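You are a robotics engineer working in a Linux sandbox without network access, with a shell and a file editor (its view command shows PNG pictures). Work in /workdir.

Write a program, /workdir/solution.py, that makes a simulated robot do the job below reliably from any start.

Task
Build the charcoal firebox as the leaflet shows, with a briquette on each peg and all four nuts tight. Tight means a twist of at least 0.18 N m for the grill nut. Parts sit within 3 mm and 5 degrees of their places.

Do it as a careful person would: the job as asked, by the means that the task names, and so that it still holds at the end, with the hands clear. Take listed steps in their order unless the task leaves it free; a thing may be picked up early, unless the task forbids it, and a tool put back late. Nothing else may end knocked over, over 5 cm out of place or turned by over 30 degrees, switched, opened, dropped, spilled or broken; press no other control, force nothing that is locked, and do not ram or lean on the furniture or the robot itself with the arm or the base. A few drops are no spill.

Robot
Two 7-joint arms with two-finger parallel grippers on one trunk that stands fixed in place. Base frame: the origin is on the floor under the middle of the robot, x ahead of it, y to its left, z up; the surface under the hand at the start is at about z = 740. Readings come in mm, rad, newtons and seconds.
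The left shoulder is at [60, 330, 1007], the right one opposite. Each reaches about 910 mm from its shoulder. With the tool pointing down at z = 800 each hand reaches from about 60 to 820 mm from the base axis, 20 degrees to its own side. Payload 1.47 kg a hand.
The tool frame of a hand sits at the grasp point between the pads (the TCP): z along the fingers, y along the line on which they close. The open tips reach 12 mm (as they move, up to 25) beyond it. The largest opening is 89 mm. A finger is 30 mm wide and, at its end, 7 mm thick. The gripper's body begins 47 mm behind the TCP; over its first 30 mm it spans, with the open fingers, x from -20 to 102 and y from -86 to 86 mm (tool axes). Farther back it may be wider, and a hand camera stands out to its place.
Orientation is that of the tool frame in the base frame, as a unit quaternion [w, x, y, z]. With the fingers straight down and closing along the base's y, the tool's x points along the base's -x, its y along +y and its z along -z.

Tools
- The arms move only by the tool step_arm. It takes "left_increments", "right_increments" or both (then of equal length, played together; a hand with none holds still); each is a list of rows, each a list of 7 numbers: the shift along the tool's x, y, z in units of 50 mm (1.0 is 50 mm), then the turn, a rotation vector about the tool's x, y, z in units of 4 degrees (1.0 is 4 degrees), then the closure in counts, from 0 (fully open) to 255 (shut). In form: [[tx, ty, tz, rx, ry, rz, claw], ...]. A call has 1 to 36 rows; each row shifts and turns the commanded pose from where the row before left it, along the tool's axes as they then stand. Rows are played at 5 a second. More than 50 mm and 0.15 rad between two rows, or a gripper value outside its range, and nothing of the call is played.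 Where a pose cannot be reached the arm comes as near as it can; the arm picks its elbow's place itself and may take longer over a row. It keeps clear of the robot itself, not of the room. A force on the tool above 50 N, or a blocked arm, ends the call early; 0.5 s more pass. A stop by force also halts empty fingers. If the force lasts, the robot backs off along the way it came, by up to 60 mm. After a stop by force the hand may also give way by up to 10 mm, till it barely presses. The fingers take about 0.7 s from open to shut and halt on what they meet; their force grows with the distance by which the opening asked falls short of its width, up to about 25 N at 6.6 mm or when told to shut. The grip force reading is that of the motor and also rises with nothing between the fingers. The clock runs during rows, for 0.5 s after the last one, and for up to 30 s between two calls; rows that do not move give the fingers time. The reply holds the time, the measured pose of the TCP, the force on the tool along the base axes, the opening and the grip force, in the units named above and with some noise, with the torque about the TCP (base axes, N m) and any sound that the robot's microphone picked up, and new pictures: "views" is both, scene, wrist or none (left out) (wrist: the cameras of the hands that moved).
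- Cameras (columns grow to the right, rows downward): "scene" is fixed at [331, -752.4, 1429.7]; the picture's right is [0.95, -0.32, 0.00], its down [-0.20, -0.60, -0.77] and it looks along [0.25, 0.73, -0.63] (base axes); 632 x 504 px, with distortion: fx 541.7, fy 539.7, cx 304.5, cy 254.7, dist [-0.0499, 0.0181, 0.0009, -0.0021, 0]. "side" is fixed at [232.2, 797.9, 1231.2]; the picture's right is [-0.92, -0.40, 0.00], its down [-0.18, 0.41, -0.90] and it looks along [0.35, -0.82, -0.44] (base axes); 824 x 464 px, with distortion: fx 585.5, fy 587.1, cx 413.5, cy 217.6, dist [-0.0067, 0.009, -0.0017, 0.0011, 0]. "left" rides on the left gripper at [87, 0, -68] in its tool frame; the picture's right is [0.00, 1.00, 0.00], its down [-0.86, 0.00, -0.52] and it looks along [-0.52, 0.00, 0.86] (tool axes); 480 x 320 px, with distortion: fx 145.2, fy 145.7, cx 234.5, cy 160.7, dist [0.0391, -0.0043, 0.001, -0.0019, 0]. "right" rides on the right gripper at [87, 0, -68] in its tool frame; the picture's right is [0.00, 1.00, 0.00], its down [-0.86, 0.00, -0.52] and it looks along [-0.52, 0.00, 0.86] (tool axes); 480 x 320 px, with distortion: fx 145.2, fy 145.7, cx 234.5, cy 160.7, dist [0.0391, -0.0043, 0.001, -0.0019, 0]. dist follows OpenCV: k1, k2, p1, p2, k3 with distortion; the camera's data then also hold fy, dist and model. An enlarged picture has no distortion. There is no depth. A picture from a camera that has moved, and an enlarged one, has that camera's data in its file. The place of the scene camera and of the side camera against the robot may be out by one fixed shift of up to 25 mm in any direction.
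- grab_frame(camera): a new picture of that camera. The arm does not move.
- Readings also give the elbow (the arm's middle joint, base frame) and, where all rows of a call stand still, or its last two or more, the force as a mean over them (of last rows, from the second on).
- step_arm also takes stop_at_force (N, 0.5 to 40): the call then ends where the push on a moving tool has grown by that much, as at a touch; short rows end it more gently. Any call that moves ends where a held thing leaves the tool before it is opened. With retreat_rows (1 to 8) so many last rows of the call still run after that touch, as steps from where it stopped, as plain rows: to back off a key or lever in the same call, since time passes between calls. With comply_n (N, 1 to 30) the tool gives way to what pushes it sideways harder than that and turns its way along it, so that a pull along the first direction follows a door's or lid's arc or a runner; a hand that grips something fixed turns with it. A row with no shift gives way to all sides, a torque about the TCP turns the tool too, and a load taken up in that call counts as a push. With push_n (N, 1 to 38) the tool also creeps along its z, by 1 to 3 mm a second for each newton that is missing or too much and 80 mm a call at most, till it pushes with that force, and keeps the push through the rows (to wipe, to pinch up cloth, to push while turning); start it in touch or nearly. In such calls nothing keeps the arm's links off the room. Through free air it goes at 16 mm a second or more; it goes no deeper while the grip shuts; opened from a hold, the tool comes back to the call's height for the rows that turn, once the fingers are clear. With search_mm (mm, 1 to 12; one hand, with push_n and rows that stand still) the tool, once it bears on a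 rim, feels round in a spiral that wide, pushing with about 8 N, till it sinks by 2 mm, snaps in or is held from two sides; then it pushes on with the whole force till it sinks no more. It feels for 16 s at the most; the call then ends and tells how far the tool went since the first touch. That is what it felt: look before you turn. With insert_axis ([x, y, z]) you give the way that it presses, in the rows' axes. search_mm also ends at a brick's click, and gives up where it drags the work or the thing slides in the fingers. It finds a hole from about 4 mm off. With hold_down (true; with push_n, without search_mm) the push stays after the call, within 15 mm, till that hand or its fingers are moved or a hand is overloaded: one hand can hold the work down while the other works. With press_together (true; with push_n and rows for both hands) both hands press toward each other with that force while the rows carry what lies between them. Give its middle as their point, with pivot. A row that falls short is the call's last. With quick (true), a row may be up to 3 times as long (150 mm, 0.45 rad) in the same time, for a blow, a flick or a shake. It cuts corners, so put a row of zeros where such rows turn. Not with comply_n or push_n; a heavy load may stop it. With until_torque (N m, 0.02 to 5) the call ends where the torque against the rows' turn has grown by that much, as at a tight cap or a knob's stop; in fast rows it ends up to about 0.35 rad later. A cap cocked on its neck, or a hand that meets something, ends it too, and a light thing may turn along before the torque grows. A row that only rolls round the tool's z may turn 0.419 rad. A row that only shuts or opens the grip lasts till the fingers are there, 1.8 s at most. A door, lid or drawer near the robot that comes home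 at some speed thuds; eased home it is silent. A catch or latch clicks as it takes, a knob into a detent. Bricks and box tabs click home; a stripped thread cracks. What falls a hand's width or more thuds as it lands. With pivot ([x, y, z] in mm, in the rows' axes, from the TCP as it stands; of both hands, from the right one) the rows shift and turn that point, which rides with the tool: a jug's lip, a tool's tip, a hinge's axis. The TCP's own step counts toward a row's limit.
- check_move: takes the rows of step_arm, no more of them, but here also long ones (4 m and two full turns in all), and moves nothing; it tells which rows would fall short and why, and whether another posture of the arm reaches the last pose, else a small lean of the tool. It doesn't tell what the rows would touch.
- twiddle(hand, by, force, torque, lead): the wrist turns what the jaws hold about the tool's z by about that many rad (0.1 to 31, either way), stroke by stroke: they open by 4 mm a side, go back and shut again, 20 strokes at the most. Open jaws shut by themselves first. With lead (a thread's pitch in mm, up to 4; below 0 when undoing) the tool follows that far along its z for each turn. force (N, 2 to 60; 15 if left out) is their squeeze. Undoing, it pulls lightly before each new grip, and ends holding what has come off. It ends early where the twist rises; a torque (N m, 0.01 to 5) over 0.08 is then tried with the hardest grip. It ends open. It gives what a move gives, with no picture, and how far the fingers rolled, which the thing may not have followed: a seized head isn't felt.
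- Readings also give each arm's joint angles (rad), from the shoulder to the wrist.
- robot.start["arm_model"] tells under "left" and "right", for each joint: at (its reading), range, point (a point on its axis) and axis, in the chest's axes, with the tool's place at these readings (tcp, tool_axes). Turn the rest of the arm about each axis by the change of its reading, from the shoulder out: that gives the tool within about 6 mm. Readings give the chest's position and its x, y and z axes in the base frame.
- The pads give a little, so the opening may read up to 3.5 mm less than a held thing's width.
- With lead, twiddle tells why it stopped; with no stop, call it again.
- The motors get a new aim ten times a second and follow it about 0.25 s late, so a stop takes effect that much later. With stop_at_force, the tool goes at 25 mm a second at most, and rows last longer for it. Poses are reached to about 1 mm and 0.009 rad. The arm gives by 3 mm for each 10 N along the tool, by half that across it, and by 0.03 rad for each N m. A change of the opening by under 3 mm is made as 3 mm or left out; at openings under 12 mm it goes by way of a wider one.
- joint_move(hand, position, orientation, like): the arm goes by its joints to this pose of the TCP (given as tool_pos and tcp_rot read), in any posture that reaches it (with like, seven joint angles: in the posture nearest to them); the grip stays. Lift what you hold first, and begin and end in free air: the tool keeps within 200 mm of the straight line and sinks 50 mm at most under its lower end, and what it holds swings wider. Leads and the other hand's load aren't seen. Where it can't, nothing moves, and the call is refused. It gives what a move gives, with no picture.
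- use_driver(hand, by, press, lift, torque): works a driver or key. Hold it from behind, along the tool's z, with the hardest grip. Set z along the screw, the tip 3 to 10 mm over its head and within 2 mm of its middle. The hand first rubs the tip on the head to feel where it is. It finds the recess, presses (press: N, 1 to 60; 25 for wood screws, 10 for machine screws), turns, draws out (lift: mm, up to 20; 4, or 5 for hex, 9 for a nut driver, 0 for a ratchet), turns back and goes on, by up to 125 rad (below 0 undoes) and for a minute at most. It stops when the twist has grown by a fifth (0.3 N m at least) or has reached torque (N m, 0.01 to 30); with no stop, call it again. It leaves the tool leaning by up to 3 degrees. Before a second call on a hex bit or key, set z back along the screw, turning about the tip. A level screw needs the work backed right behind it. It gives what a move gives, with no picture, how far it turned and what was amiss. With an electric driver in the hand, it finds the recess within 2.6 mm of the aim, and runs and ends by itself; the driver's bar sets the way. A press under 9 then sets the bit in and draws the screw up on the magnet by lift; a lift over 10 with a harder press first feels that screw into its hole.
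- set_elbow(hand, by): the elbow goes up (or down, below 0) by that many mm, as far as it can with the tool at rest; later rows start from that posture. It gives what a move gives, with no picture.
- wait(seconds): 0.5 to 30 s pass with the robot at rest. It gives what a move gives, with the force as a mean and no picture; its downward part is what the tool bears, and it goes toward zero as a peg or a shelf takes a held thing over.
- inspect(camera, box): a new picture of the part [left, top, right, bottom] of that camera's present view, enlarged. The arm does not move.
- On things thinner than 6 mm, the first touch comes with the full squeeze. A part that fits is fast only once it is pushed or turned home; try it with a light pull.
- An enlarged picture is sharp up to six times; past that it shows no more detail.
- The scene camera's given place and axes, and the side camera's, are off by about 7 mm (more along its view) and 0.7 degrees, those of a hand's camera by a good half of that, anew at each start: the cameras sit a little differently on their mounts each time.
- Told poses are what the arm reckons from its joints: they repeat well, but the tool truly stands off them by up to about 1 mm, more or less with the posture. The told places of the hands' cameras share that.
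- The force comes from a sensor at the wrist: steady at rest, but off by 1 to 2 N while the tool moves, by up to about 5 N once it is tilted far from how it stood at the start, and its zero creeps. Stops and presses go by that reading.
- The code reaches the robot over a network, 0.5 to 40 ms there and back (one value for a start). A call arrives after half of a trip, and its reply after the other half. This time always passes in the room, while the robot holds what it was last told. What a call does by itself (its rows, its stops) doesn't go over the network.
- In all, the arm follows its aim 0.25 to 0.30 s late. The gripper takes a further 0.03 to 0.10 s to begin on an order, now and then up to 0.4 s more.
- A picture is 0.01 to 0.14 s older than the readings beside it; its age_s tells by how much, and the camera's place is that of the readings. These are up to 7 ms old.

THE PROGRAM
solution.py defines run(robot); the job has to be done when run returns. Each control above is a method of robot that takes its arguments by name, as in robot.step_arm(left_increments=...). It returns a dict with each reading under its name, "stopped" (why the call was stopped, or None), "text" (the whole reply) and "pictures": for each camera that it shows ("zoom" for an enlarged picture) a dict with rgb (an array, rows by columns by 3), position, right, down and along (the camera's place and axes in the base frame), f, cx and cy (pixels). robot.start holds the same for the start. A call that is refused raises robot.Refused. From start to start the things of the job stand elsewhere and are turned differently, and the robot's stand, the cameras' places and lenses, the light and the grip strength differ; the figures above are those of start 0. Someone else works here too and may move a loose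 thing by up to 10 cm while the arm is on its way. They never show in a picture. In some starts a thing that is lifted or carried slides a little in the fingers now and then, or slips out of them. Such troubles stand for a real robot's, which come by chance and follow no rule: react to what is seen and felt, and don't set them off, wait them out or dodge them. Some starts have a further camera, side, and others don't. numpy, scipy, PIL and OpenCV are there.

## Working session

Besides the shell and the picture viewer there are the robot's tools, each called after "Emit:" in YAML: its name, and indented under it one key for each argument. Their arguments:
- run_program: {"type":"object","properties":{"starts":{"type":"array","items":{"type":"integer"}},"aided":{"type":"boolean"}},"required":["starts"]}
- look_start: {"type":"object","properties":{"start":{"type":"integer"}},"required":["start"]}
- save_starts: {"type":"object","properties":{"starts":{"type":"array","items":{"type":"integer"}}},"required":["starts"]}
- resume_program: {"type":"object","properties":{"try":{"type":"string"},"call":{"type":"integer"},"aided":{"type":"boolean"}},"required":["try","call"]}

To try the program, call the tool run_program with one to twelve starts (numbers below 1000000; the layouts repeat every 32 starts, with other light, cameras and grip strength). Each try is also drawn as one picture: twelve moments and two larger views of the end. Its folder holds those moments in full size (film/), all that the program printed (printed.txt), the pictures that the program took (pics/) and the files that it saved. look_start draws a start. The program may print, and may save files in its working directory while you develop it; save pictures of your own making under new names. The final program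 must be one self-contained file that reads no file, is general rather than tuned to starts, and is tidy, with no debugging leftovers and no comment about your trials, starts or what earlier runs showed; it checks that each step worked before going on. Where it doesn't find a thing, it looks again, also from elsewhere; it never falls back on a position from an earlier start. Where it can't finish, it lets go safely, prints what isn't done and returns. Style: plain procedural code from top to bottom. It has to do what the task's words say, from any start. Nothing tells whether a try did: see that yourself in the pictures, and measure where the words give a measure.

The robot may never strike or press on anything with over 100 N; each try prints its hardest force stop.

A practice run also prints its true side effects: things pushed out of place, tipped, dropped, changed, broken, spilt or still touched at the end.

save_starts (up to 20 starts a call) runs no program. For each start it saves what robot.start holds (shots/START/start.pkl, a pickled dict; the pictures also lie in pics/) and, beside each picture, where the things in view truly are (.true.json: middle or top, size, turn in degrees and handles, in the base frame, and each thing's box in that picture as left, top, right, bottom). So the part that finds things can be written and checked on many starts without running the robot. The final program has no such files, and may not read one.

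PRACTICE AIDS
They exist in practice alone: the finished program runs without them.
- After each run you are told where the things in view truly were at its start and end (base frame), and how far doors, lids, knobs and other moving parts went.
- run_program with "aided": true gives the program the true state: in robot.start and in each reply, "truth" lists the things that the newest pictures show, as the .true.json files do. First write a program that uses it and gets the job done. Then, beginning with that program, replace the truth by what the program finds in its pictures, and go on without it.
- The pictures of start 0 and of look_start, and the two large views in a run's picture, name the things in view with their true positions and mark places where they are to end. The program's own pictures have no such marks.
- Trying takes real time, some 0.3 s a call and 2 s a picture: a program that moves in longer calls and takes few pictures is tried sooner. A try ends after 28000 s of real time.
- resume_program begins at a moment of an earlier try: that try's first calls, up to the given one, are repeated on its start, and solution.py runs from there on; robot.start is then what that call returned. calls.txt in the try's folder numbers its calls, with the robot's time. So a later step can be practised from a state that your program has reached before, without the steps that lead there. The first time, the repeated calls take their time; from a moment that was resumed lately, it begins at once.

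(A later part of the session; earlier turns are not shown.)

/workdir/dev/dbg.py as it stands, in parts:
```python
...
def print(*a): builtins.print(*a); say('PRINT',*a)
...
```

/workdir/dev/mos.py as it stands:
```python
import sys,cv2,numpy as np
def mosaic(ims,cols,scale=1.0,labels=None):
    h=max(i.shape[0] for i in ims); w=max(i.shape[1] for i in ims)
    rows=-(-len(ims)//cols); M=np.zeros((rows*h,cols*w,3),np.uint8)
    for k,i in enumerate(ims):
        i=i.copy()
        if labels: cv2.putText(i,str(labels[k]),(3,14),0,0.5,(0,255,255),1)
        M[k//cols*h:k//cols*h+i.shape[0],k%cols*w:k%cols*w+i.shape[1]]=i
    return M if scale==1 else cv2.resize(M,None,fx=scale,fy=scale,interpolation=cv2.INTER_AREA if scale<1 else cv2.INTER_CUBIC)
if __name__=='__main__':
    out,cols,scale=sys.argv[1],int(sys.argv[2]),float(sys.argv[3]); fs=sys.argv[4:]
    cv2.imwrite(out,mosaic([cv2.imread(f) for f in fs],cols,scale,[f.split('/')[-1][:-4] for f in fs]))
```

Emit:
run_program:
  starts: [144,145,146,147,148,149,150,151,152,153,154,155]

```text
start 144: the program ran to its end; ended at 1930 s after 830 calls; force stops 0; side effects: none; picture: runs/046_start144/film.png
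truly, at the start (base frame, mm): cast iron hearth middle [662.0, -60.0, 755.0], turned -92.0 degrees; corner post middle [580.0, 105.0, 810.0], turned -90.0 degrees; corner post middle [642.0, 105.0, 810.0], turned -90.0 degrees; corner post middle [704.0, 105.0, 810.0], turned -90.0 degrees; corner post middle [766.0, 105.0, 810.0], turned -90.0 degrees; side panel middle [672.0, 255.0, 792.0], turned -90.0 degrees; side panel middle [720.0, 255.0, 792.0], turned -90.0 degrees; side panel middle [768.0, 255.0, 792.0], turned -90.0 degrees; front panel middle [621.0, 255.0, 792.0], turned -90.0 degrees; draft slide middle [352.0, 262.0, 744.0], turned -132.0 degrees; ash pan middle [534.0, -227.0, 756.0], turned -86.0 degrees; fire grate middle [543.0, -348.0, 766.0], turned -86.0 degrees; hex briquette middle [637.0, -372.0, 768.0], turned 57.0 degrees; hex briquette middle [629.0, -436.0, 768.0], turned 1.0 degrees; hex briquette middle [777.0, -439.0, 768.0], turned 83.0 degrees; hex briquette middle [477.0, -457.0, 760.0], turned -117.0 degrees
truly, at the end (base frame, mm): cast iron hearth middle [537.0, -59.0, 755.0], turned -94.0 degrees; corner post middle [592.0, -123.0, 812.0], turned -98.0 degrees; corner post middle [601.0, -4.0, 812.0], turned -98.0 degrees; corner post middle [473.0, -115.0, 812.0], turned -98.0 degrees; corner post middle [481.0, 5.0, 812.0], turned 172.0 degrees; side panel middle [596.0, -64.0, 810.0], turned -93.0 degrees; side panel middle [532.0, -119.0, 810.0], turned -3.0 degrees; side panel middle [541.0, 1.0, 810.0], turned -4.0 degrees; front panel middle [474.0, -55.0, 810.0], turned -94.0 degrees; draft slide middle [466.0, -55.0, 797.0], turned -94.0 degrees; ash pan middle [537.0, -59.0, 774.0], turned -94.0 degrees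; fire grate middle [536.0, -59.0, 793.0], turned -4.0 degrees; hex briquette middle [511.0, -82.0, 806.0], turned 87.0 degrees; hex briquette middle [563.0, -35.0, 806.0], turned 86.0 degrees; hex briquette middle [512.0, -32.0, 806.0], turned 145.0 degrees; hex briquette middle [561.0, -87.0, 806.0], turned -33.0 degrees
The firebox is built and its four nuts are tight.

start 145: the program ran to its end; ended at 1969 s after 844 calls; force stops 0; side effects: none; picture: runs/046_start145/film.png
truly, at the start (base frame, mm): cast iron hearth middle [624.0, -46.0, 755.0], turned -79.0 degrees; corner post middle [595.0, 118.0, 810.0], turned -88.0 degrees; corner post middle [657.0, 120.0, 810.0], turned -88.0 degrees; corner post middle [719.0, 123.0, 810.0], turned -88.0 degrees; corner post middle [781.0, 125.0, 810.0], turned -88.0 degrees; side panel middle [681.0, 271.0, 792.0], turned -88.0 degrees; side panel middle [729.0, 273.0, 792.0], turned -88.0 degrees; side panel middle [777.0, 275.0, 792.0], turned -88.0 degrees; front panel middle [631.0, 270.0, 792.0], turned -88.0 degrees; draft slide middle [569.0, 287.0, 757.0], turned -151.0 degrees; ash pan middle [532.0, -247.0, 756.0], turned -15.0 degrees; fire grate middle [475.0, -367.0, 763.0], turned 89.0 degrees; hex briquette middle [554.0, -477.0, 760.0], turned -90.0 degrees; hex briquette middle [698.0, -456.0, 765.0], turned -5.0 degrees; hex briquette middle [764.0, -358.0, 768.0], turned 171.0 degrees; hex briquette middle [581.0, -367.0, 768.0], turned 72.0 degrees
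truly, at the end (base frame, mm): cast iron hearth middle [533.0, -59.0, 755.0], turned -80.0 degrees; corner post middle [602.0, -108.0, 812.0], turned -84.0 degrees; corner post middle [582.0, 11.0, 812.0], turned -84.0 degrees; corner post middle [484.0, -128.0, 812.0], turned -174.0 degrees; corner post middle [464.0, -10.0, 812.0], turned -174.0 degrees; side panel middle [592.0, -49.0, 810.0], turned -80.0 degrees; side panel middle [543.0, -118.0, 810.0], turned 10.0 degrees; side panel middle [523.0, 1.0, 810.0], turned 10.0 degrees; front panel middle [471.0, -69.0, 810.0], turned -80.0 degrees; draft slide middle [463.0, -71.0, 797.0], turned -80.0 degrees; ash pan middle [533.0, -58.0, 774.0], turned 10.0 degrees; fire grate middle [533.0, -59.0, 793.0], turned -171.0 degrees; hex briquette middle [563.0, -79.0, 806.0], turned -80.0 degrees; hex briquette middle [513.0, -86.0, 806.0], turned 39.0 degrees; hex briquette middle [504.0, -38.0, 806.0], turned -140.0 degrees; hex briquette middle [554.0, -30.0, 806.0], turned 159.0 degrees
The firebox is built and its four nuts are tight.

start 146: the program ran to its end; ended at 1813 s after 776 calls; force stops 0; side effects: none; picture: runs/046_start146/film.png
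truly, at the start (base frame, mm): cast iron hearth middle [592.0, 16.0, 755.0], turned -94.0 degrees; corner post middle [580.0, 155.0, 810.0], turned -90.0 degrees; corner post middle [642.0, 155.0, 810.0], turned -90.0 degrees; corner post middle [704.0, 155.0, 810.0], turned -90.0 degrees; corner post middle [766.0, 155.0, 810.0], turned -90.0 degrees; side panel middle [672.0, 305.0, 792.0], turned -90.0 degrees; side panel middle [720.0, 305.0, 792.0], turned -90.0 degrees; side panel middle [767.0, 305.0, 792.0], turned -90.0 degrees; front panel middle [621.0, 305.0, 792.0], turned -90.0 degrees; draft slide middle [478.0, 465.0, 744.0], turned -82.0 degrees; ash pan middle [510.0, -199.0, 756.0], turned -124.0 degrees; fire grate middle [495.0, -410.0, 763.0], turned -138.0 degrees; hex briquette middle [700.0, -303.0, 768.0], turned 117.0 degrees; hex briquette middle [537.0, -297.0, 768.0], turned 119.0 degrees; hex briquette middle [802.0, -333.0, 764.0], turned -176.0 degrees; hex briquette middle [762.0, -413.0, 764.0], turned 84.0 degrees
truly, at the end (base frame, mm): cast iron hearth middle [554.0, 19.0, 755.0], turned -93.0 degrees; corner post middle [611.0, -44.0, 812.0], turned -96.0 degrees; corner post middle [617.0, 76.0, 812.0], turned -96.0 degrees; corner post middle [490.0, -38.0, 812.0], turned -95.0 degrees; corner post middle [497.0, 82.0, 812.0], turned -97.0 degrees; side panel middle [614.0, 16.0, 810.0], turned -92.0 degrees; side panel middle [550.0, -41.0, 810.0], turned -3.0 degrees; side panel middle [557.0, 79.0, 810.0], turned -2.0 degrees; front panel middle [491.0, 22.0, 810.0], turned -93.0 degrees; draft slide middle [483.0, 23.0, 797.0], turned -93.0 degrees; ash pan middle [554.0, 18.0, 774.0], turned -93.0 degrees;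 fire grate middle [555.0, 19.0, 793.0], turned -93.0 degrees; hex briquette middle [580.0, 43.0, 806.0], turned 147.0 degrees; hex briquette middle [578.0, -7.0, 806.0], turned 147.0 degrees; hex briquette middle [531.0, 46.0, 806.0], turned 146.0 degrees; hex briquette middle [528.0, -3.0, 806.0], turned 146.0 degrees
The firebox is built and its four nuts are tight.

start 147: the program ran to its end; ended at 1919 s after 814 calls; force stops 0; side effects: none; picture: runs/046_start147/film.png
truly, at the start (base frame, mm): cast iron hearth middle [573.0, 121.0, 755.0], turned 169.0 degrees; corner post middle [630.0, 255.0, 810.0], turned -90.0 degrees; corner post middle [692.0, 255.0, 810.0], turned -90.0 degrees; corner post middle [754.0, 255.0, 810.0], turned -90.0 degrees; corner post middle [816.0, 255.0, 810.0], turned -90.0 degrees; side panel middle [722.0, 405.0, 792.0], turned -90.0 degrees; side panel middle [770.0, 405.0, 792.0], turned -90.0 degrees; side panel middle [818.0, 405.0, 792.0], turned -90.0 degrees; front panel middle [671.0, 405.0, 792.0], turned -90.0 degrees; draft slide middle [537.0, 403.0, 752.0], turned -178.0 degrees; ash pan middle [572.0, -38.0, 756.0], turned -90.0 degrees; fire grate middle [539.0, -200.0, 763.0], turned 5.0 degrees; hex briquette middle [685.0, -196.0, 768.0], turned 48.0 degrees; hex briquette middle [587.0, -320.0, 760.0], turned 95.0 degrees; hex briquette middle [671.0, -329.0, 760.0], turned -75.0 degrees; hex briquette middle [852.0, -234.0, 760.0], turned -4.0 degrees
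truly, at the end (base frame, mm): cast iron hearth middle [535.0, 126.0, 755.0], turned 169.0 degrees; corner post middle [582.0, 56.0, 812.0], turned -104.0 degrees; corner post middle [606.0, 173.0, 812.0], turned -105.0 degrees; corner post middle [465.0, 79.0, 812.0], turned -104.0 degrees; corner post middle [488.0, 196.0, 812.0], turned -105.0 degrees; side panel middle [594.0, 114.0, 810.0], turned 79.0 degrees; side panel middle [524.0, 67.0, 810.0], turned 170.0 degrees; side panel middle [547.0, 185.0, 810.0], turned 169.0 degrees; front panel middle [474.0, 138.0, 810.0], turned -100.0 degrees; draft slide middle [466.0, 140.0, 797.0], turned -100.0 degrees; ash pan middle [536.0, 127.0, 774.0], turned -101.0 degrees; fire grate middle [535.0, 126.0, 793.0], turned -11.0 degrees; hex briquette middle [506.0, 105.0, 806.0], turned 20.0 degrees; hex briquette middle [555.0, 97.0, 806.0], turned 139.0 degrees; hex briquette middle [564.0, 146.0, 806.0], turned -41.0 degrees; hex briquette middle [517.0, 155.0, 806.0], turned -41.0 degrees
Looking again, as the slide is not where it was.
The firebox is built and its four nuts are tight.

start 148: the program ran to its end; ended at 2190 s after 948 calls; force stops 0; side effects: none; picture: runs/046_start148/film.png
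truly, at the start (base frame, mm): cast iron hearth middle [609.0, -27.0, 755.0], turned -97.0 degrees; corner post middle [580.0, 105.0, 810.0], turned -90.0 degrees; corner post middle [642.0, 105.0, 810.0], turned -90.0 degrees; corner post middle [704.0, 105.0, 810.0], turned -90.0 degrees; corner post middle [766.0, 105.0, 810.0], turned -90.0 degrees; side panel middle [672.0, 255.0, 792.0], turned -90.0 degrees; side panel middle [720.0, 255.0, 792.0], turned -90.0 degrees; side panel middle [768.0, 255.0, 792.0], turned -90.0 degrees; front panel middle [621.0, 255.0, 792.0], turned -90.0 degrees; draft slide middle [527.0, 374.0, 747.0], turned 139.0 degrees; ash pan middle [538.0, -178.0, 756.0], turned -91.0 degrees; fire grate middle [536.0, -299.0, 766.0], turned -91.0 degrees; hex briquette middle [516.0, -476.0, 760.0], turned 148.0 degrees; hex briquette middle [752.0, -335.0, 768.0], turned 128.0 degrees; hex briquette middle [741.0, -455.0, 756.0], turned -179.0 degrees; hex briquette middle [614.0, -462.0, 760.0], turned -149.0 degrees
truly, at the end (base frame, mm): cast iron hearth middle [548.0, -23.0, 755.0], turned -98.0 degrees; corner post middle [598.0, -91.0, 812.0], turned -102.0 degrees; corner post middle [616.0, 27.0, 812.0], turned -101.0 degrees; corner post middle [480.0, -74.0, 812.0], turned -102.0 degrees; corner post middle [497.0, 45.0, 812.0], turned 168.0 degrees; side panel middle [607.0, -32.0, 810.0], turned -98.0 degrees; side panel middle [539.0, -83.0, 810.0], turned -8.0 degrees; side panel middle [556.0, 36.0, 810.0], turned -8.0 degrees; front panel middle [486.0, -15.0, 810.0], turned -98.0 degrees; draft slide middle [478.0, -13.0, 797.0], turned -98.0 degrees; ash pan middle [548.0, -23.0, 774.0], turned -99.0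 degrees; fire grate middle [547.0, -24.0, 793.0], turned -99.0 degrees; hex briquette middle [569.0, -52.0, 806.0], turned -159.0 degrees; hex briquette middle [527.0, 6.0, 806.0], turned -159.0 degrees; hex briquette middle [520.0, -43.0, 806.0], turned 81.0 degrees; hex briquette middle [576.0, -1.0, 806.0], turned -99.0 degrees
The firebox is built and its four nuts are tight.

start 149: the program ran to its end; ended at 2331 s after 1053 calls; force stops 0; side effects: none; picture: runs/046_start149/film.png
truly, at the start (base frame, mm): cast iron hearth middle [673.0, 109.0, 755.0], turned 164.0 degrees; corner post middle [640.0, 249.0, 810.0], turned -89.0 degrees; corner post middle [702.0, 250.0, 810.0], turned -89.0 degrees; corner post middle [764.0, 251.0, 810.0], turned -89.0 degrees; corner post middle [826.0, 253.0, 810.0], turned -89.0 degrees; side panel middle [729.0, 401.0, 792.0], turned -89.0 degrees; side panel middle [777.0, 402.0, 792.0], turned -89.0 degrees; side panel middle [825.0, 403.0, 792.0], turned -89.0 degrees; front panel middle [679.0, 400.0, 792.0], turned -89.0 degrees; draft slide middle [610.0, 423.0, 757.0], turned -66.0 degrees; ash pan middle [587.0, -55.0, 756.0], turned -90.0 degrees; fire grate middle [562.0, -170.0, 766.0], turned -20.0 degrees; hex briquette middle [538.0, -323.0, 760.0], turned -175.0 degrees; hex briquette middle [624.0, -273.0, 768.0], turned -148.0 degrees; hex briquette middle [721.0, -251.0, 768.0], turned 32.0 degrees; hex briquette middle [857.0, -246.0, 764.0], turned -138.0 degrees
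truly, at the end (base frame, mm): cast iron hearth middle [536.0, 133.0, 755.0], turned 163.0 degrees; corner post middle [576.0, 58.0, 812.0], turned -110.0 degrees; corner post middle [611.0, 173.0, 812.0], turned -110.0 degrees; corner post middle [461.0, 93.0, 812.0], turned -109.0 degrees; corner post middle [496.0, 208.0, 812.0], turned -111.0 degrees; side panel middle [593.0, 115.0, 810.0], turned 73.0 degrees; side panel middle [519.0, 76.0, 810.0], turned 164.0 degrees; side panel middle [553.0, 190.0, 810.0], turned 164.0 degrees; front panel middle [476.0, 151.0, 810.0], turned -107.0 degrees; draft slide middle [468.0, 154.0, 797.0], turned -107.0 degrees; ash pan middle [536.0, 133.0, 774.0], turned -107.0 degrees; fire grate middle [535.0, 134.0, 793.0], turned -17.0 degrees; hex briquette middle [553.0, 102.0, 806.0], turned -107.0 degrees; hex briquette middle [567.0, 151.0, 806.0], turned -107.0 degrees; hex briquette middle [505.0, 117.0, 806.0], turned 13.0 degrees; hex briquette middle [520.0, 166.0, 806.0], turned -170.0 degrees
Looking again, as the nut is not under the hand.
Looking again, as the ash pan slipped out of the fingers.
Looking again, as the nut slipped out of the fingers.
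Looking again, as the nut slipped out of the fingers.
Trying again, as a nut is not tight yet.
Trying again, as a nut is not tight yet.
The firebox is built and its four nuts are tight.

start 150: the program ran to its end; ended at 2032 s after 890 calls; force stops 0; side effects: none; picture: runs/046_start150/film.png
truly, at the start (base frame, mm): cast iron hearth middle [710.0, 118.0, 755.0], turned -177.0 degrees; corner post middle [633.0, 267.0, 810.0], turned -91.0 degrees; corner post middle [695.0, 265.0, 810.0], turned -91.0 degrees; corner post middle [757.0, 263.0, 810.0], turned -91.0 degrees; corner post middle [819.0, 262.0, 810.0], turned -91.0 degrees; side panel middle [729.0, 414.0, 792.0], turned -91.0 degrees; side panel middle [777.0, 413.0, 792.0], turned -91.0 degrees; side panel middle [825.0, 412.0, 792.0], turned -91.0 degrees; front panel middle [678.0, 415.0, 792.0], turned -91.0 degrees; draft slide middle [454.0, 478.0, 744.0], turned 177.0 degrees; ash pan middle [549.0, -36.0, 756.0], turned -40.0 degrees; fire grate middle [601.0, -172.0, 766.0], turned -168.0 degrees; hex briquette middle [588.0, -290.0, 768.0], turned -6.0 degrees; hex briquette middle [850.0, -300.0, 764.0], turned -96.0 degrees; hex briquette middle [694.0, -245.0, 768.0], turned -2.0 degrees; hex briquette middle [713.0, -318.0, 760.0], turned 1.0 degrees
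truly, at the end (base frame, mm): cast iron hearth middle [538.0, 115.0, 755.0], turned -176.0 degrees; corner post middle [603.0, 60.0, 812.0], turned -89.0 degrees; corner post middle [593.0, 180.0, 812.0], turned -89.0 degrees; corner post middle [483.0, 51.0, 812.0], turned -89.0 degrees; corner post middle [473.0, 171.0, 812.0], turned -179.0 degrees; side panel middle [598.0, 120.0, 810.0], turned 95.0 degrees; side panel middle [542.0, 56.0, 810.0], turned -175.0 degrees; side panel middle [533.0, 176.0, 810.0], turned -175.0 degrees; front panel middle [475.0, 111.0, 810.0], turned -85.0 degrees; draft slide middle [467.0, 110.0, 797.0], turned -85.0 degrees; ash pan middle [538.0, 115.0, 774.0], turned 4.0 degrees; fire grate middle [538.0, 116.0, 793.0], turned -176.0 degrees; hex briquette middle [565.0, 93.0, 806.0], turned 35.0 degrees; hex briquette middle [511.0, 140.0, 806.0], turned -146.0 degrees; hex briquette middle [561.0, 143.0, 806.0], turned 35.0 degrees; hex briquette middle [515.0, 90.0, 806.0], turned -25.0 degrees
Looking again, as the briquette slipped out of the fingers.
The firebox is built and its four nuts are tight.

start 151: the program ran to its end; ended at 3003 s after 1242 calls; force stops 0; side effects: none; picture: runs/046_start151/film.png
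truly, at the start (base frame, mm): cast iron hearth middle [680.0, 12.0, 755.0], turned -80.0 degrees; corner post middle [630.0, 155.0, 810.0], turned -90.0 degrees; corner post middle [692.0, 155.0, 810.0], turned -90.0 degrees; corner post middle [754.0, 155.0, 810.0], turned -90.0 degrees; corner post middle [816.0, 155.0, 810.0], turned -90.0 degrees; side panel middle [722.0, 305.0, 792.0], turned -90.0 degrees; side panel middle [770.0, 305.0, 792.0], turned -90.0 degrees; side panel middle [817.0, 305.0, 792.0], turned -90.0 degrees; front panel middle [671.0, 305.0, 792.0], turned -90.0 degrees; draft slide middle [495.0, 289.0, 744.0], turned -38.0 degrees; ash pan middle [587.0, -172.0, 756.0], turned -87.0 degrees; fire grate middle [592.0, -292.0, 766.0], turned -87.0 degrees; hex briquette middle [509.0, -392.0, 756.0], turned -88.0 degrees; hex briquette middle [624.0, -370.0, 768.0], turned 113.0 degrees; hex briquette middle [704.0, -375.0, 768.0], turned 120.0 degrees; hex briquette middle [810.0, -341.0, 768.0], turned -127.0 degrees
truly, at the end (base frame, mm): cast iron hearth middle [560.0, 1.0, 755.0], turned -76.0 degrees; corner post middle [632.0, -43.0, 812.0], turned -169.0 degrees; corner post middle [604.0, 74.0, 812.0], turned -78.0 degrees; corner post middle [516.0, -72.0, 812.0], turned -169.0 degrees; corner post middle [487.0, 45.0, 812.0], turned -170.0 degrees; side panel middle [574.0, -57.0, 810.0], turned 15.0 degrees; side panel middle [618.0, 15.0, 810.0], turned -76.0 degrees; side panel middle [545.0, 59.0, 810.0], turned 14.0 degrees; front panel middle [499.0, -14.0, 810.0], turned -76.0 degrees; draft slide middle [491.0, -17.0, 797.0], turned -76.0 degrees; ash pan middle [560.0, 1.0, 774.0], turned -77.0 degrees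; fire grate middle [560.0, 1.0, 793.0], turned -76.0 degrees; hex briquette middle [591.0, -17.0, 806.0], turned -135.0 degrees; hex briquette middle [577.0, 32.0, 806.0], turned 164.0 degrees; hex briquette middle [542.0, -28.0, 806.0], turned 164.0 degrees; hex briquette middle [530.0, 19.0, 806.0], turned -76.0 degrees
Trying again, as the right hand fell short of its goal.
Trying again, as the right hand fell short of its goal.
Trying again, as the right hand fell short of its goal.
Trying again, as the right hand fell short of its goal.
Looking again, as the nut is not under the hand.
Trying again, as a nut is not tight yet.
Trying again, as a nut is not tight yet.
Trying again, as a nut is not tight yet.
Trying again, as a nut is not tight yet.
Trying again, as a nut is not tight yet.
Trying again, as a nut is not tight yet.
Trying again, as a nut is not tight yet.
Trying again, as a nut is not tight yet.
Trying again, as a nut is not tight yet.
Trying again, as a nut is not tight yet.
Trying again, as a nut is not tight yet.
Not done: nut.

start 152: the program ran to its end; ended at 1931 s after 836 calls; force stops 0; side effects: none; picture: runs/046_start152/film.png
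truly, at the start (base frame, mm): cast iron hearth middle [597.0, 59.0, 755.0], turned -82.0 degrees; corner post middle [630.0, 205.0, 810.0], turned -90.0 degrees; corner post middle [692.0, 205.0, 810.0], turned -90.0 degrees; corner post middle [754.0, 205.0, 810.0], turned -90.0 degrees; corner post middle [816.0, 205.0, 810.0], turned -90.0 degrees; side panel middle [721.0, 355.0, 792.0], turned -90.0 degrees; side panel middle [769.0, 355.0, 792.0], turned -90.0 degrees; side panel middle [817.0, 355.0, 792.0], turned -90.0 degrees; front panel middle [671.0, 355.0, 792.0], turned -90.0 degrees; draft slide middle [564.0, 332.0, 752.0], turned -171.0 degrees; ash pan middle [566.0, -97.0, 756.0], turned 12.0 degrees; fire grate middle [586.0, -255.0, 766.0], turned -93.0 degrees; hex briquette middle [576.0, -354.0, 765.0], turned -57.0 degrees; hex briquette middle [643.0, -363.0, 763.0], turned -6.0 degrees; hex briquette middle [717.0, -285.0, 768.0], turned 114.0 degrees; hex briquette middle [785.0, -255.0, 768.0], turned -21.0 degrees
truly, at the end (base frame, mm): cast iron hearth middle [549.0, 56.0, 755.0], turned -81.0 degrees; corner post middle [617.0, 6.0, 812.0], turned -84.0 degrees; corner post middle [599.0, 124.0, 812.0], turned -84.0 degrees; corner post middle [499.0, -13.0, 812.0], turned -174.0 degrees; corner post middle [481.0, 106.0, 812.0], turned -175.0 degrees; side panel middle [608.0, 65.0, 810.0], turned 99.0 degrees; side panel middle [558.0, -3.0, 810.0], turned -170.0 degrees; side panel middle [540.0, 115.0, 810.0], turned -171.0 degrees; front panel middle [487.0, 46.0, 810.0], turned -81.0 degrees; draft slide middle [479.0, 46.0, 797.0], turned -81.0 degrees; ash pan middle [549.0, 56.0, 774.0], turned 9.0 degrees; fire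 grate middle [549.0, 56.0, 793.0], turned -81.0 degrees; hex briquette middle [578.0, 35.0, 806.0], turned -142.0 degrees; hex briquette middle [570.0, 85.0, 806.0], turned 98.0 degrees; hex briquette middle [529.0, 27.0, 806.0], turned 101.0 degrees; hex briquette middle [522.0, 78.0, 806.0], turned -21.0 degrees
Looking again, as the briquette slipped out of the fingers.
Looking again, as the nut is not under the hand.
Looking again, as the nut slipped out of the fingers.
The firebox is built and its four nuts are tight.

start 153: the program ran to its end; ended at 3008 s after 1182 calls; force stops 0; side effects: none; picture: runs/046_start153/film.png
truly, at the start (base frame, mm): cast iron hearth middle [615.0, 48.0, 755.0], turned -176.0 degrees; corner post middle [580.0, 205.0, 810.0], turned -90.0 degrees; corner post middle [642.0, 205.0, 810.0], turned -90.0 degrees; corner post middle [704.0, 205.0, 810.0], turned -90.0 degrees; corner post middle [766.0, 205.0, 810.0], turned -90.0 degrees; side panel middle [671.0, 355.0, 792.0], turned -90.0 degrees; side panel middle [719.0, 355.0, 792.0], turned -90.0 degrees; side panel middle [767.0, 355.0, 792.0], turned -90.0 degrees; front panel middle [621.0, 355.0, 792.0], turned -90.0 degrees; draft slide middle [465.0, 406.0, 747.0], turned -151.0 degrees; ash pan middle [507.0, -103.0, 756.0], turned -89.0 degrees; fire grate middle [495.0, -271.0, 766.0], turned 180.0 degrees; hex briquette middle [728.0, -260.0, 768.0], turned -23.0 degrees; hex briquette middle [589.0, -273.0, 768.0], turned 23.0 degrees; hex briquette middle [798.0, -370.0, 760.0], turned 94.0 degrees; hex briquette middle [666.0, -305.0, 768.0], turned 12.0 degrees
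truly, at the end (base frame, mm): cast iron hearth middle [532.0, 47.0, 755.0], turned -174.0 degrees; corner post middle [598.0, -6.0, 812.0], turned -87.0 degrees; corner post middle [585.0, 113.0, 812.0], turned -87.0 degrees; corner post middle [479.0, -19.0, 812.0], turned -177.0 degrees; corner post middle [466.0, 100.0, 812.0], turned -88.0 degrees; side panel middle [592.0, 54.0, 810.0], turned 97.0 degrees; side panel middle [538.0, -13.0, 810.0], turned -173.0 degrees; side panel middle [526.0, 107.0, 810.0], turned -173.0 degrees; front panel middle [470.0, 40.0, 810.0], turned -83.0 degrees; draft slide middle [462.0, 38.0, 797.0], turned -83.0 degrees; ash pan middle [533.0, 48.0, 774.0], turned -84.0 degrees; fire grate middle [532.0, 48.0, 793.0], turned -174.0 degrees; hex briquette middle [510.0, 20.0, 806.0], turned -22.0 degrees; hex briquette middle [560.0, 26.0, 806.0], turned 36.0 degrees; hex briquette middle [505.0, 70.0, 806.0], turned -143.0 degrees; hex briquette middle [555.0, 76.0, 806.0], turned 97.0 degrees
Looking again, as the nut slipped out of the fingers.
Trying again, as no hand gets at the nut.
Trying again, as no hand gets at the nut.
Trying again, as no hand gets at the nut.
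Trying again, as no hand gets at the nut.
Trying again, as no hand gets at the nut.
Trying again, as a nut is not tight yet.
Trying again, as a nut is not tight yet.
Trying again, as a nut is not tight yet.
Trying again, as a nut is not tight yet.
Trying again, as a nut is not tight yet.
Trying again, as a nut is not tight yet.
Trying again, as a nut is not tight yet.
Trying again, as a nut is not tight yet.
Trying again, as a nut is not tight yet.
Not done: nut.

start 154: the program ran to its end; ended at 1946 s after 821 calls; force stops 0; side effects: none; picture: runs/046_start154/film.png
truly, at the start (base frame, mm): cast iron hearth middle [520.0, 149.0, 755.0], turned -90.0 degrees; corner post middle [580.0, 305.0, 810.0], turned -90.0 degrees; corner post middle [642.0, 305.0, 810.0], turned -90.0 degrees; corner post middle [704.0, 305.0, 810.0], turned -90.0 degrees; corner post middle [766.0, 305.0, 810.0], turned -90.0 degrees; side panel middle [671.0, 455.0, 792.0], turned -90.0 degrees; side panel middle [719.0, 455.0, 792.0], turned -90.0 degrees; side panel middle [767.0, 455.0, 792.0], turned -90.0 degrees; front panel middle [621.0, 455.0, 792.0], turned -90.0 degrees; draft slide middle [398.0, 517.0, 744.0], turned -54.0 degrees; ash pan middle [537.0, -5.0, 756.0], turned -90.0 degrees; fire grate middle [537.0, -126.0, 766.0], turned -90.0 degrees; hex briquette middle [526.0, -208.0, 768.0], turned -143.0 degrees; hex briquette middle [686.0, -170.0, 768.0], turned 168.0 degrees; hex briquette middle [631.0, -166.0, 768.0], turned 89.0 degrees; hex briquette middle [731.0, -275.0, 760.0], turned -131.0 degrees
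truly, at the end (base frame, mm): cast iron hearth middle [520.0, 149.0, 755.0], turned -90.0 degrees; corner post middle [580.0, 89.0, 812.0], turned -93.0 degrees; corner post middle [580.0, 209.0, 812.0], turned -93.0 degrees; corner post middle [460.0, 90.0, 812.0], turned -94.0 degrees; corner post middle [460.0, 209.0, 812.0], turned -94.0 degrees; side panel middle [580.0, 149.0, 810.0], turned 90.0 degrees; side panel middle [520.0, 89.0, 810.0], turned -180.0 degrees; side panel middle [520.0, 209.0, 810.0], turned -180.0 degrees; front panel middle [457.0, 149.0, 810.0], turned -90.0 degrees; draft slide middle [449.0, 149.0, 797.0], turned -90.0 degrees; ash pan middle [520.0, 149.0, 774.0], turned -90.0 degrees; fire grate middle [521.0, 149.0, 793.0], turned -90.0 degrees; hex briquette middle [545.0, 125.0, 806.0], turned -91.0 degrees; hex briquette middle [495.0, 123.0, 806.0], turned 150.0 degrees; hex briquette middle [545.0, 173.0, 806.0], turned 150.0 degrees; hex briquette middle [495.0, 174.0, 806.0], turned -149.0 degrees
The firebox is built and its four nuts are tight.

start 155: the program ran to its end; ended at 1501 s after 890 calls; force stops 0; side effects: none; picture: runs/046_start155/film.png
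truly, at the start (base frame, mm): cast iron hearth middle [533.0, -46.0, 755.0], turned 176.0 degrees; corner post middle [580.0, 105.0, 810.0], turned -90.0 degrees; corner post middle [642.0, 105.0, 810.0], turned -90.0 degrees; corner post middle [704.0, 105.0, 810.0], turned -90.0 degrees; corner post middle [766.0, 105.0, 810.0], turned -90.0 degrees; side panel middle [672.0, 255.0, 792.0], turned -90.0 degrees; side panel middle [720.0, 255.0, 792.0], turned -90.0 degrees; side panel middle [768.0, 255.0, 792.0], turned -90.0 degrees; front panel middle [621.0, 255.0, 792.0], turned -90.0 degrees; draft slide middle [566.0, 368.0, 746.0], turned 42.0 degrees; ash pan middle [492.0, -195.0, 756.0], turned 78.0 degrees; fire grate middle [513.0, -322.0, 766.0], turned -94.0 degrees; hex briquette middle [497.0, -477.0, 756.0], turned 161.0 degrees; hex briquette middle [631.0, -463.0, 765.0], turned 125.0 degrees; hex briquette middle [658.0, -414.0, 768.0], turned 11.0 degrees; hex briquette middle [876.0, -415.0, 760.0], turned 113.0 degrees
truly, at the end (base frame, mm): cast iron hearth middle [533.0, -46.0, 755.0], turned 176.0 degrees; corner post middle [589.0, -111.0, 812.0], turned -94.0 degrees; corner post middle [597.0, 10.0, 812.0], turned -95.0 degrees; corner post middle [469.0, -102.0, 812.0], turned -94.0 degrees; corner post middle [478.0, 18.0, 812.0], turned -93.0 degrees; side panel middle [593.0, -51.0, 810.0], turned -94.0 degrees; side panel middle [538.0, 14.0, 810.0], turned 176.0 degrees; side panel middle [530.0, -106.0, 810.0], turned -4.0 degrees; front panel middle [471.0, -42.0, 810.0], turned -94.0 degrees; draft slide middle [392.0, 22.0, 758.0], turned 28.0 degrees; ash pan middle [533.0, -46.0, 774.0], turned 86.0 degrees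; fire grate middle [533.0, -46.0, 793.0], turned -94.0 degrees; hex briquette middle [556.0, -73.0, 806.0], turned -154.0 degrees; hex briquette middle [560.0, -24.0, 806.0], turned -154.0 degrees; hex briquette middle [507.0, -68.0, 806.0], turned 25.0 degrees; hex briquette middle [511.0, -19.0, 806.0], turned 26.0 degrees
Looking again, as the briquette is not under the hand.
Looking again, as the side panel slipped out of the fingers.
Looking again, as the side panel slipped out of the fingers.
Trying again, as a hand was stopped on its way (stopped in row 1 (right hand): the held thing left the tool; the commanded pose is now the measured one).
Trying again, as the fingers missed the side panel.
Looking again, as the slide slipped out of the fingers.
Trying again, as no hand gets at the slide.
Trying again, as no hand gets at the slide.
Trying again, as no hand gets at the slide.
Trying again, as no hand gets at the slide.
Trying again, as no hand gets at the slide.
Trying again, as no hand gets at the slide.
Trying again, as no hand gets at the slide.
Trying again, as no hand gets at the slide.
Trying again, as no hand gets at the slide.
Trying again, as no hand gets at the slide.
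Trying again, as no hand gets at the slide.
Trying again, as no hand gets at the slide.
Not done: slide, grill, nut, nut, nut, nut.
```

```bash
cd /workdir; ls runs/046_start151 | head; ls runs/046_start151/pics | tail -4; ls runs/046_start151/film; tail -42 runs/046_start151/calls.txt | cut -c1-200
```

```text
calls.txt
film
film.png
pics
printed.txt
solution.py
989_zoom.json
989_zoom.png
993_zoom.json
993_zoom.png
00_0s.png
01_67s.png
02_157s.png
03_254s.png
04_393s.png
05_601s.png
06_919s.png
07_1180s.png
08_1530s.png
09_1923s.png
10_2701s.png
11_3003s.png
1176 2919.8 s set_elbow
1177 2926.0 s step_arm
1178 2928.9 s step_arm
1179 2928.9 s inspect
1180 2929.0 s inspect
1181 2930.3 s set_elbow
1182 2933.1 s step_arm
1183 2933.1 s inspect
1184 2933.1 s inspect
1185 2936.1 s step_arm
1186 2936.1 s inspect
1187 2936.2 s inspect
1188 2938.3 s step_arm
1189 2938.3 s inspect
1190 2938.4 s inspect
1191 2953.7 s step_arm
1192 2953.7 s inspect
1193 2953.8 s inspect
1194 2955.4 s set_elbow
1195 2958.2 s step_arm
1196 2958.2 s inspect
1197 2958.2 s inspect
1198 2961.2 s step_arm
1199 2961.2 s inspect
1200 2961.2 s inspect
1201 2963.4 s step_arm
1202 2963.4 s inspect
1203 2963.5 s inspect
1204 2975.2 s step_arm
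1205 2975.2 s inspect
1206 2975.3 s inspect
1207 2978.1 s step_arm
1208 2978.1 s inspect
1209 2978.1 s inspect
1210 2981.1 s step_arm
1211 2981.1 s inspect
1212 2981.1 s inspect
1213 2984.1 s step_arm
1214 2984.1 s inspect
1215 2984.2 s inspect
1216 3001.8 s step_arm
1217 3003.2 s step_arm
```

View /workdir/runs/046_start151/film.png

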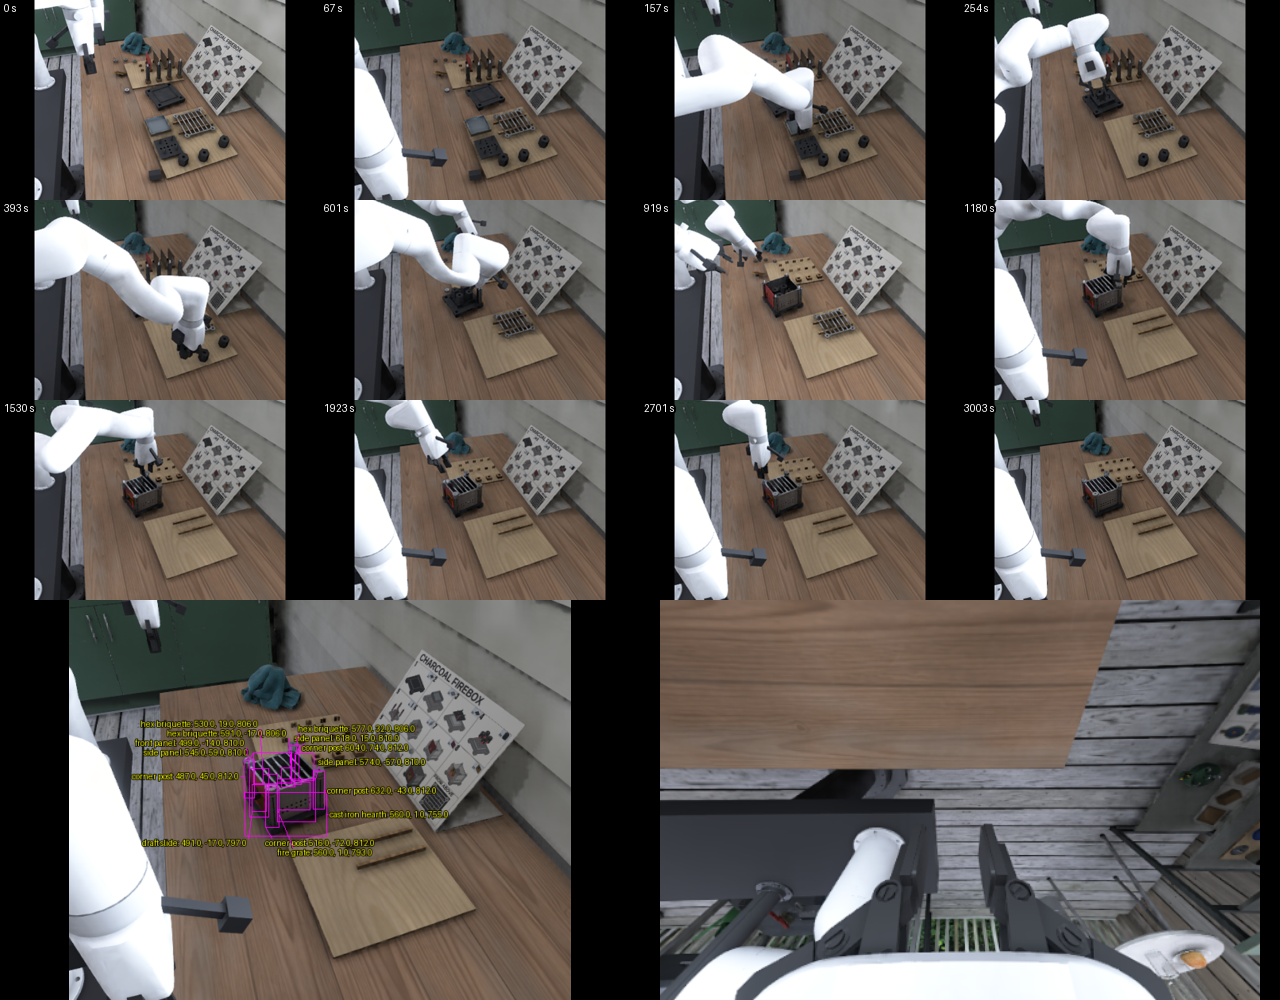

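```bash
cd /workdir && for s in 151 153 149; do echo == $s; grep -n "twiddle" runs/046_start$s/calls.txt | awk '{printf "%s@%s ", $1, $2}' | sed 's/[0-9]*://g'; echo; done; sed -n '880,1010p' runs/046_start151/calls.txt | awk '{printf "%s:%s:%s ", $1,$2,substr($4,1,4)}'
```

```text
== 151
699@1179.9 700@1232.5 701@1287.1 702@1300.1 749@1432.0 750@1492.1 751@1530.3 752@1544.0 799@1677.2 800@1728.1 801@1783.2 802@1800.0 932@2074.0 933@2126.7 934@2190.9 935@2204.2 988@2318.0 989@2331.3 1003@2369.1 1004@2382.7 1019@2422.4 1020@2434.9 1035@2474.3 1036@2491.9 1052@2537.2 1053@2550.2 1107@2663.8 1108@2676.3 1122@2715.3 1123@2731.7 1138@2777.6 1139@2790.6 1153@2830.0 1154@2845.9 1169@2891.5 1170@2904.7 
== 153
750@1195.2 751@1246.2 752@1301.0 753@1314.0 797@1433.2 798@1484.6 799@1538.9 800@1547.2 870@1706.5 871@1757.4 872@1803.1 873@1818.7 962@2184.1 963@2244.7 964@2293.3 965@2306.1 980@2346.9 981@2360.9 996@2401.4 997@2418.5 1013@2465.7 1014@2478.6 1067@2653.7 1068@2665.7 1069@2682.0 1084@2720.1 1085@2729.0 1102@2774.6 1103@2799.9 1118@2844.4 1119@2852.6 1134@2897.2 1135@2910.1 
== 149
838@1300.4 839@1351.0 840@1405.2 841@1417.8 886@1537.0 887@1598.4 888@1657.2 889@1671.6 890@1683.9 958@1843.4 959@1902.4 960@1939.4 961@1953.2 978@2000.1 979@2013.1 993@2051.7 994@2064.5 1042@2191.7 1043@2250.7 1044@2297.9 1045@2310.2 
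880:1940.6:insp 881:1940.7:insp 882:1943.3:step 883:1944.0:step 884:1946.4:step 885:1947.4:step 886:1948.4:step 887:1949.6:step 888:1949.6:insp 889:1949.7:insp 890:1953.2:step 891:1957.0:step 892:1957.0:insp 893:1965.0:step 894:1965.8:step 895:1965.8:insp 896:1973.7:step 897:1977.2:step 898:1977.2:insp 899:1979.8:step 900:1979.8:insp 901:1981.6:step 902:1983.3:step 903:1984.7:step 904:1984.7:insp 905:1985.8:step 906:1987.6:step 907:1988.9:step 908:1990.3:step 909:1992.5:step 910:1993.4:step 911:1993.4:insp 912:1994.6:step 913:1996.1:step 914:2000.1:step 915:2000.1:insp 916:2000.1:insp 917:2004.3:step 918:2006.7:step 919:2007.4:step 920:2009.0:step 921:2010.2:step 922:2010.2:insp 923:2010.2:insp 924:2016.0:step 925:2016.8:step 926:2017.7:step 927:2019.3:step 928:2019.3:insp 929:2020.5:step 930:2022.3:step 931:2023.5:step 932:2074.0:twid 933:2126.7:twid 934:2190.9:twid 935:2204.2:twid 936:2205.3:step 937:2212.2:step 938:2212.2:insp 939:2220.2:step 940:2222.1:step 941:2222.1:insp 942:2227.5:step 943:2227.5:insp 944:2227.5:insp 945:2230.3:step 946:2230.4:insp 947:2230.4:insp 948:2232.7:step 949:2232.7:insp 950:2232.8:insp 951:2235.8:step 952:2235.8:insp 953:2235.8:insp 954:2251.7:step 955:2251.7:insp 956:2251.7:insp 957:2253.3:set_ 958:2254.7:set_ 959:2257.5:step 960:2257.5:insp 961:2257.5:insp 962:2259.8:step 963:2259.8:insp 964:2259.9:insp 965:2262.9:step 966:2262.9:insp 967:2262.9:insp 968:2273.2:step 969:2273.2:insp 970:2273.2:insp 971:2276.0:step 972:2276.0:insp 973:2276.0:insp 974:2278.2:step 975:2278.2:insp 976:2278.2:insp 977:2281.3:step 978:2281.3:insp 979:2281.3:insp 980:2297.6:step 981:2298.9:step 982:2300.9:step 983:2302.4:step 984:2302.4:insp 985:2303.5:step 986:2305.5:step 987:2306.6:step 988:2318.0:twid 989:2331.3:twid 990:2332.4:step 991:2336.0:step 992:2336.0:insp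 993:2343.6:step 994:2343.6:insp 995:2345.9:step 996:2346.7:step 997:2352.1:step 998:2353.5:step 999:2353.5:insp 1000:2354.5:step 1001:2356.5:step 1002:2357.8:step 1003:2369.1:twid 1004:2382.7:twid 1005:2384.0:step 1006:2387.8:step 1007:2387.8:insp 1008:2395.4:step 1009:2395.4:insp 1010:2397.9:step 
```

```bash
cd /workdir && cat > dev/pp.py <<'E'
import sys,cv2,glob,numpy as np
sys.path.insert(0,'/workdir/dev')
from mos import mosaic
run=sys.argv[1]; ims=[]
for n in sys.argv[2:]:
    f=glob.glob('/workdir/runs/%s/pics/%03d_*.png'%(run,int(n)))
    if not f: print('none',n); continue
    im=(255*(cv2.imread(f[0])/255.)**.6).astype(np.uint8); cv2.putText(im,n,(3,16),0,0.6,(0,255,255),2); ims.append(im)
cv2.imwrite('/workdir/pics/a.png',mosaic(ims,3))
E
ls runs/046_start151/pics | grep png | sort -n | awk -F_ '$1>=915 && $1<=1010 {printf "%s ", $1}'; python dev/pp.py 046_start151 922 923 928 938 941 984 992 994 1007
```

```text
915 916 925 926 929 931 935 937 941 943 945 947 950 953 958 965 969 970 977 978 981 984 987 989 993 1000 1004 1005 none 922
none 923
none 928
none 938
none 992
none 994
none 1007
```

View /workdir/pics/a.png

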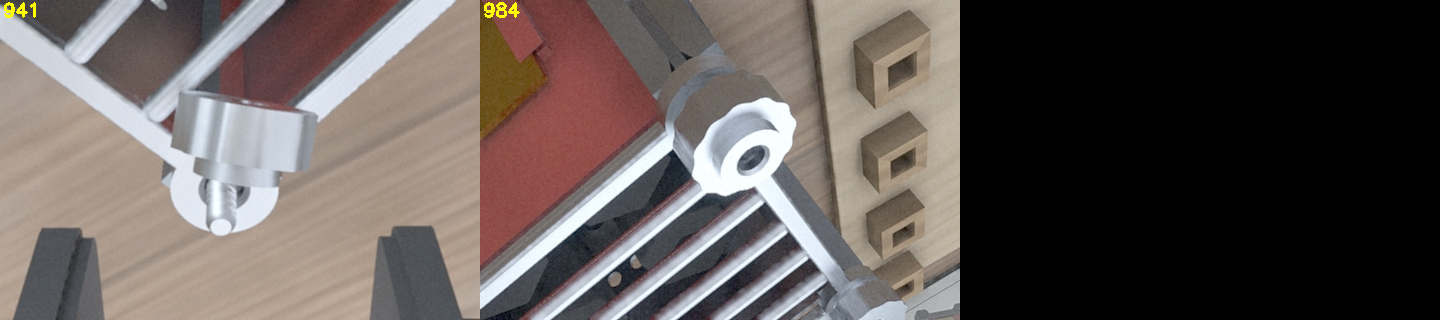

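```bash
cd /workdir && ls runs/046_start151/pics | grep png | sort -n | awk -F_ '$1>=815 && $1<=960 {printf "%s ", $1}'; echo;  sed -n '800,880p' runs/046_start151/calls.txt | awk '{printf "%s:%s:%s ", $1,$2,substr($4,1,4)}'; python dev/pp.py 046_start151 $(ls runs/046_start151/pics | grep png | sort -n | awk -F_ '$1>=890 && $1<=945 {printf "%s ", $1}' | tr ' ' '\n' | tail -15)
```

```text
821 822 827 841 844 846 848 854 861 866 867 874 875 880 892 895 898 900 904 911 915 916 925 926 929 931 935 937 941 943 945 947 950 953 958 
800:1728.1:twid 801:1783.2:twid 802:1800.0:twid 803:1801.1:step 804:1808.5:step 805:1808.5:insp 806:1816.5:step 807:1818.7:step 808:1818.7:insp 809:1826.1:step 810:1826.1:insp 811:1828.7:step 812:1828.7:insp 813:1830.8:step 814:1832.6:step 815:1834.2:step 816:1834.2:insp 817:1835.2:step 818:1837.2:step 819:1838.4:step 820:1839.5:step 821:1841.7:step 822:1842.8:step 823:1842.8:insp 824:1845.7:step 825:1847.1:step 826:1850.5:step 827:1850.5:insp 828:1850.5:insp 829:1853.2:step 830:1853.9:step 831:1854.7:step 832:1855.5:step 833:1856.2:step 834:1858.5:step 835:1859.4:step 836:1860.7:step 837:1860.8:insp 838:1860.8:insp 839:1864.7:step 840:1868.0:step 841:1868.0:insp 842:1875.6:step 843:1875.6:insp 844:1878.1:set_ 845:1884.3:step 846:1887.6:step 847:1887.7:insp 848:1890.2:step 849:1890.2:insp 850:1892.6:step 851:1896.2:step 852:1897.6:step 853:1897.6:insp 854:1899.5:step 855:1899.5:insp 856:1901.0:step 857:1901.0:insp 858:1902.4:step 859:1902.4:insp 860:1910.5:step 861:1914.5:step 862:1914.5:insp 863:1916.2:set_ 864:1919.4:step 865:1919.4:insp 866:1921.7:step 867:1923.3:step 868:1924.6:step 869:1924.6:insp 870:1925.9:step 871:1927.7:step 872:1929.0:step 873:1930.4:step 874:1932.5:step 875:1933.5:step 876:1933.5:insp 877:1936.5:step 878:1937.8:step 879:1940.6:step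 880:1940.6:insp 
```

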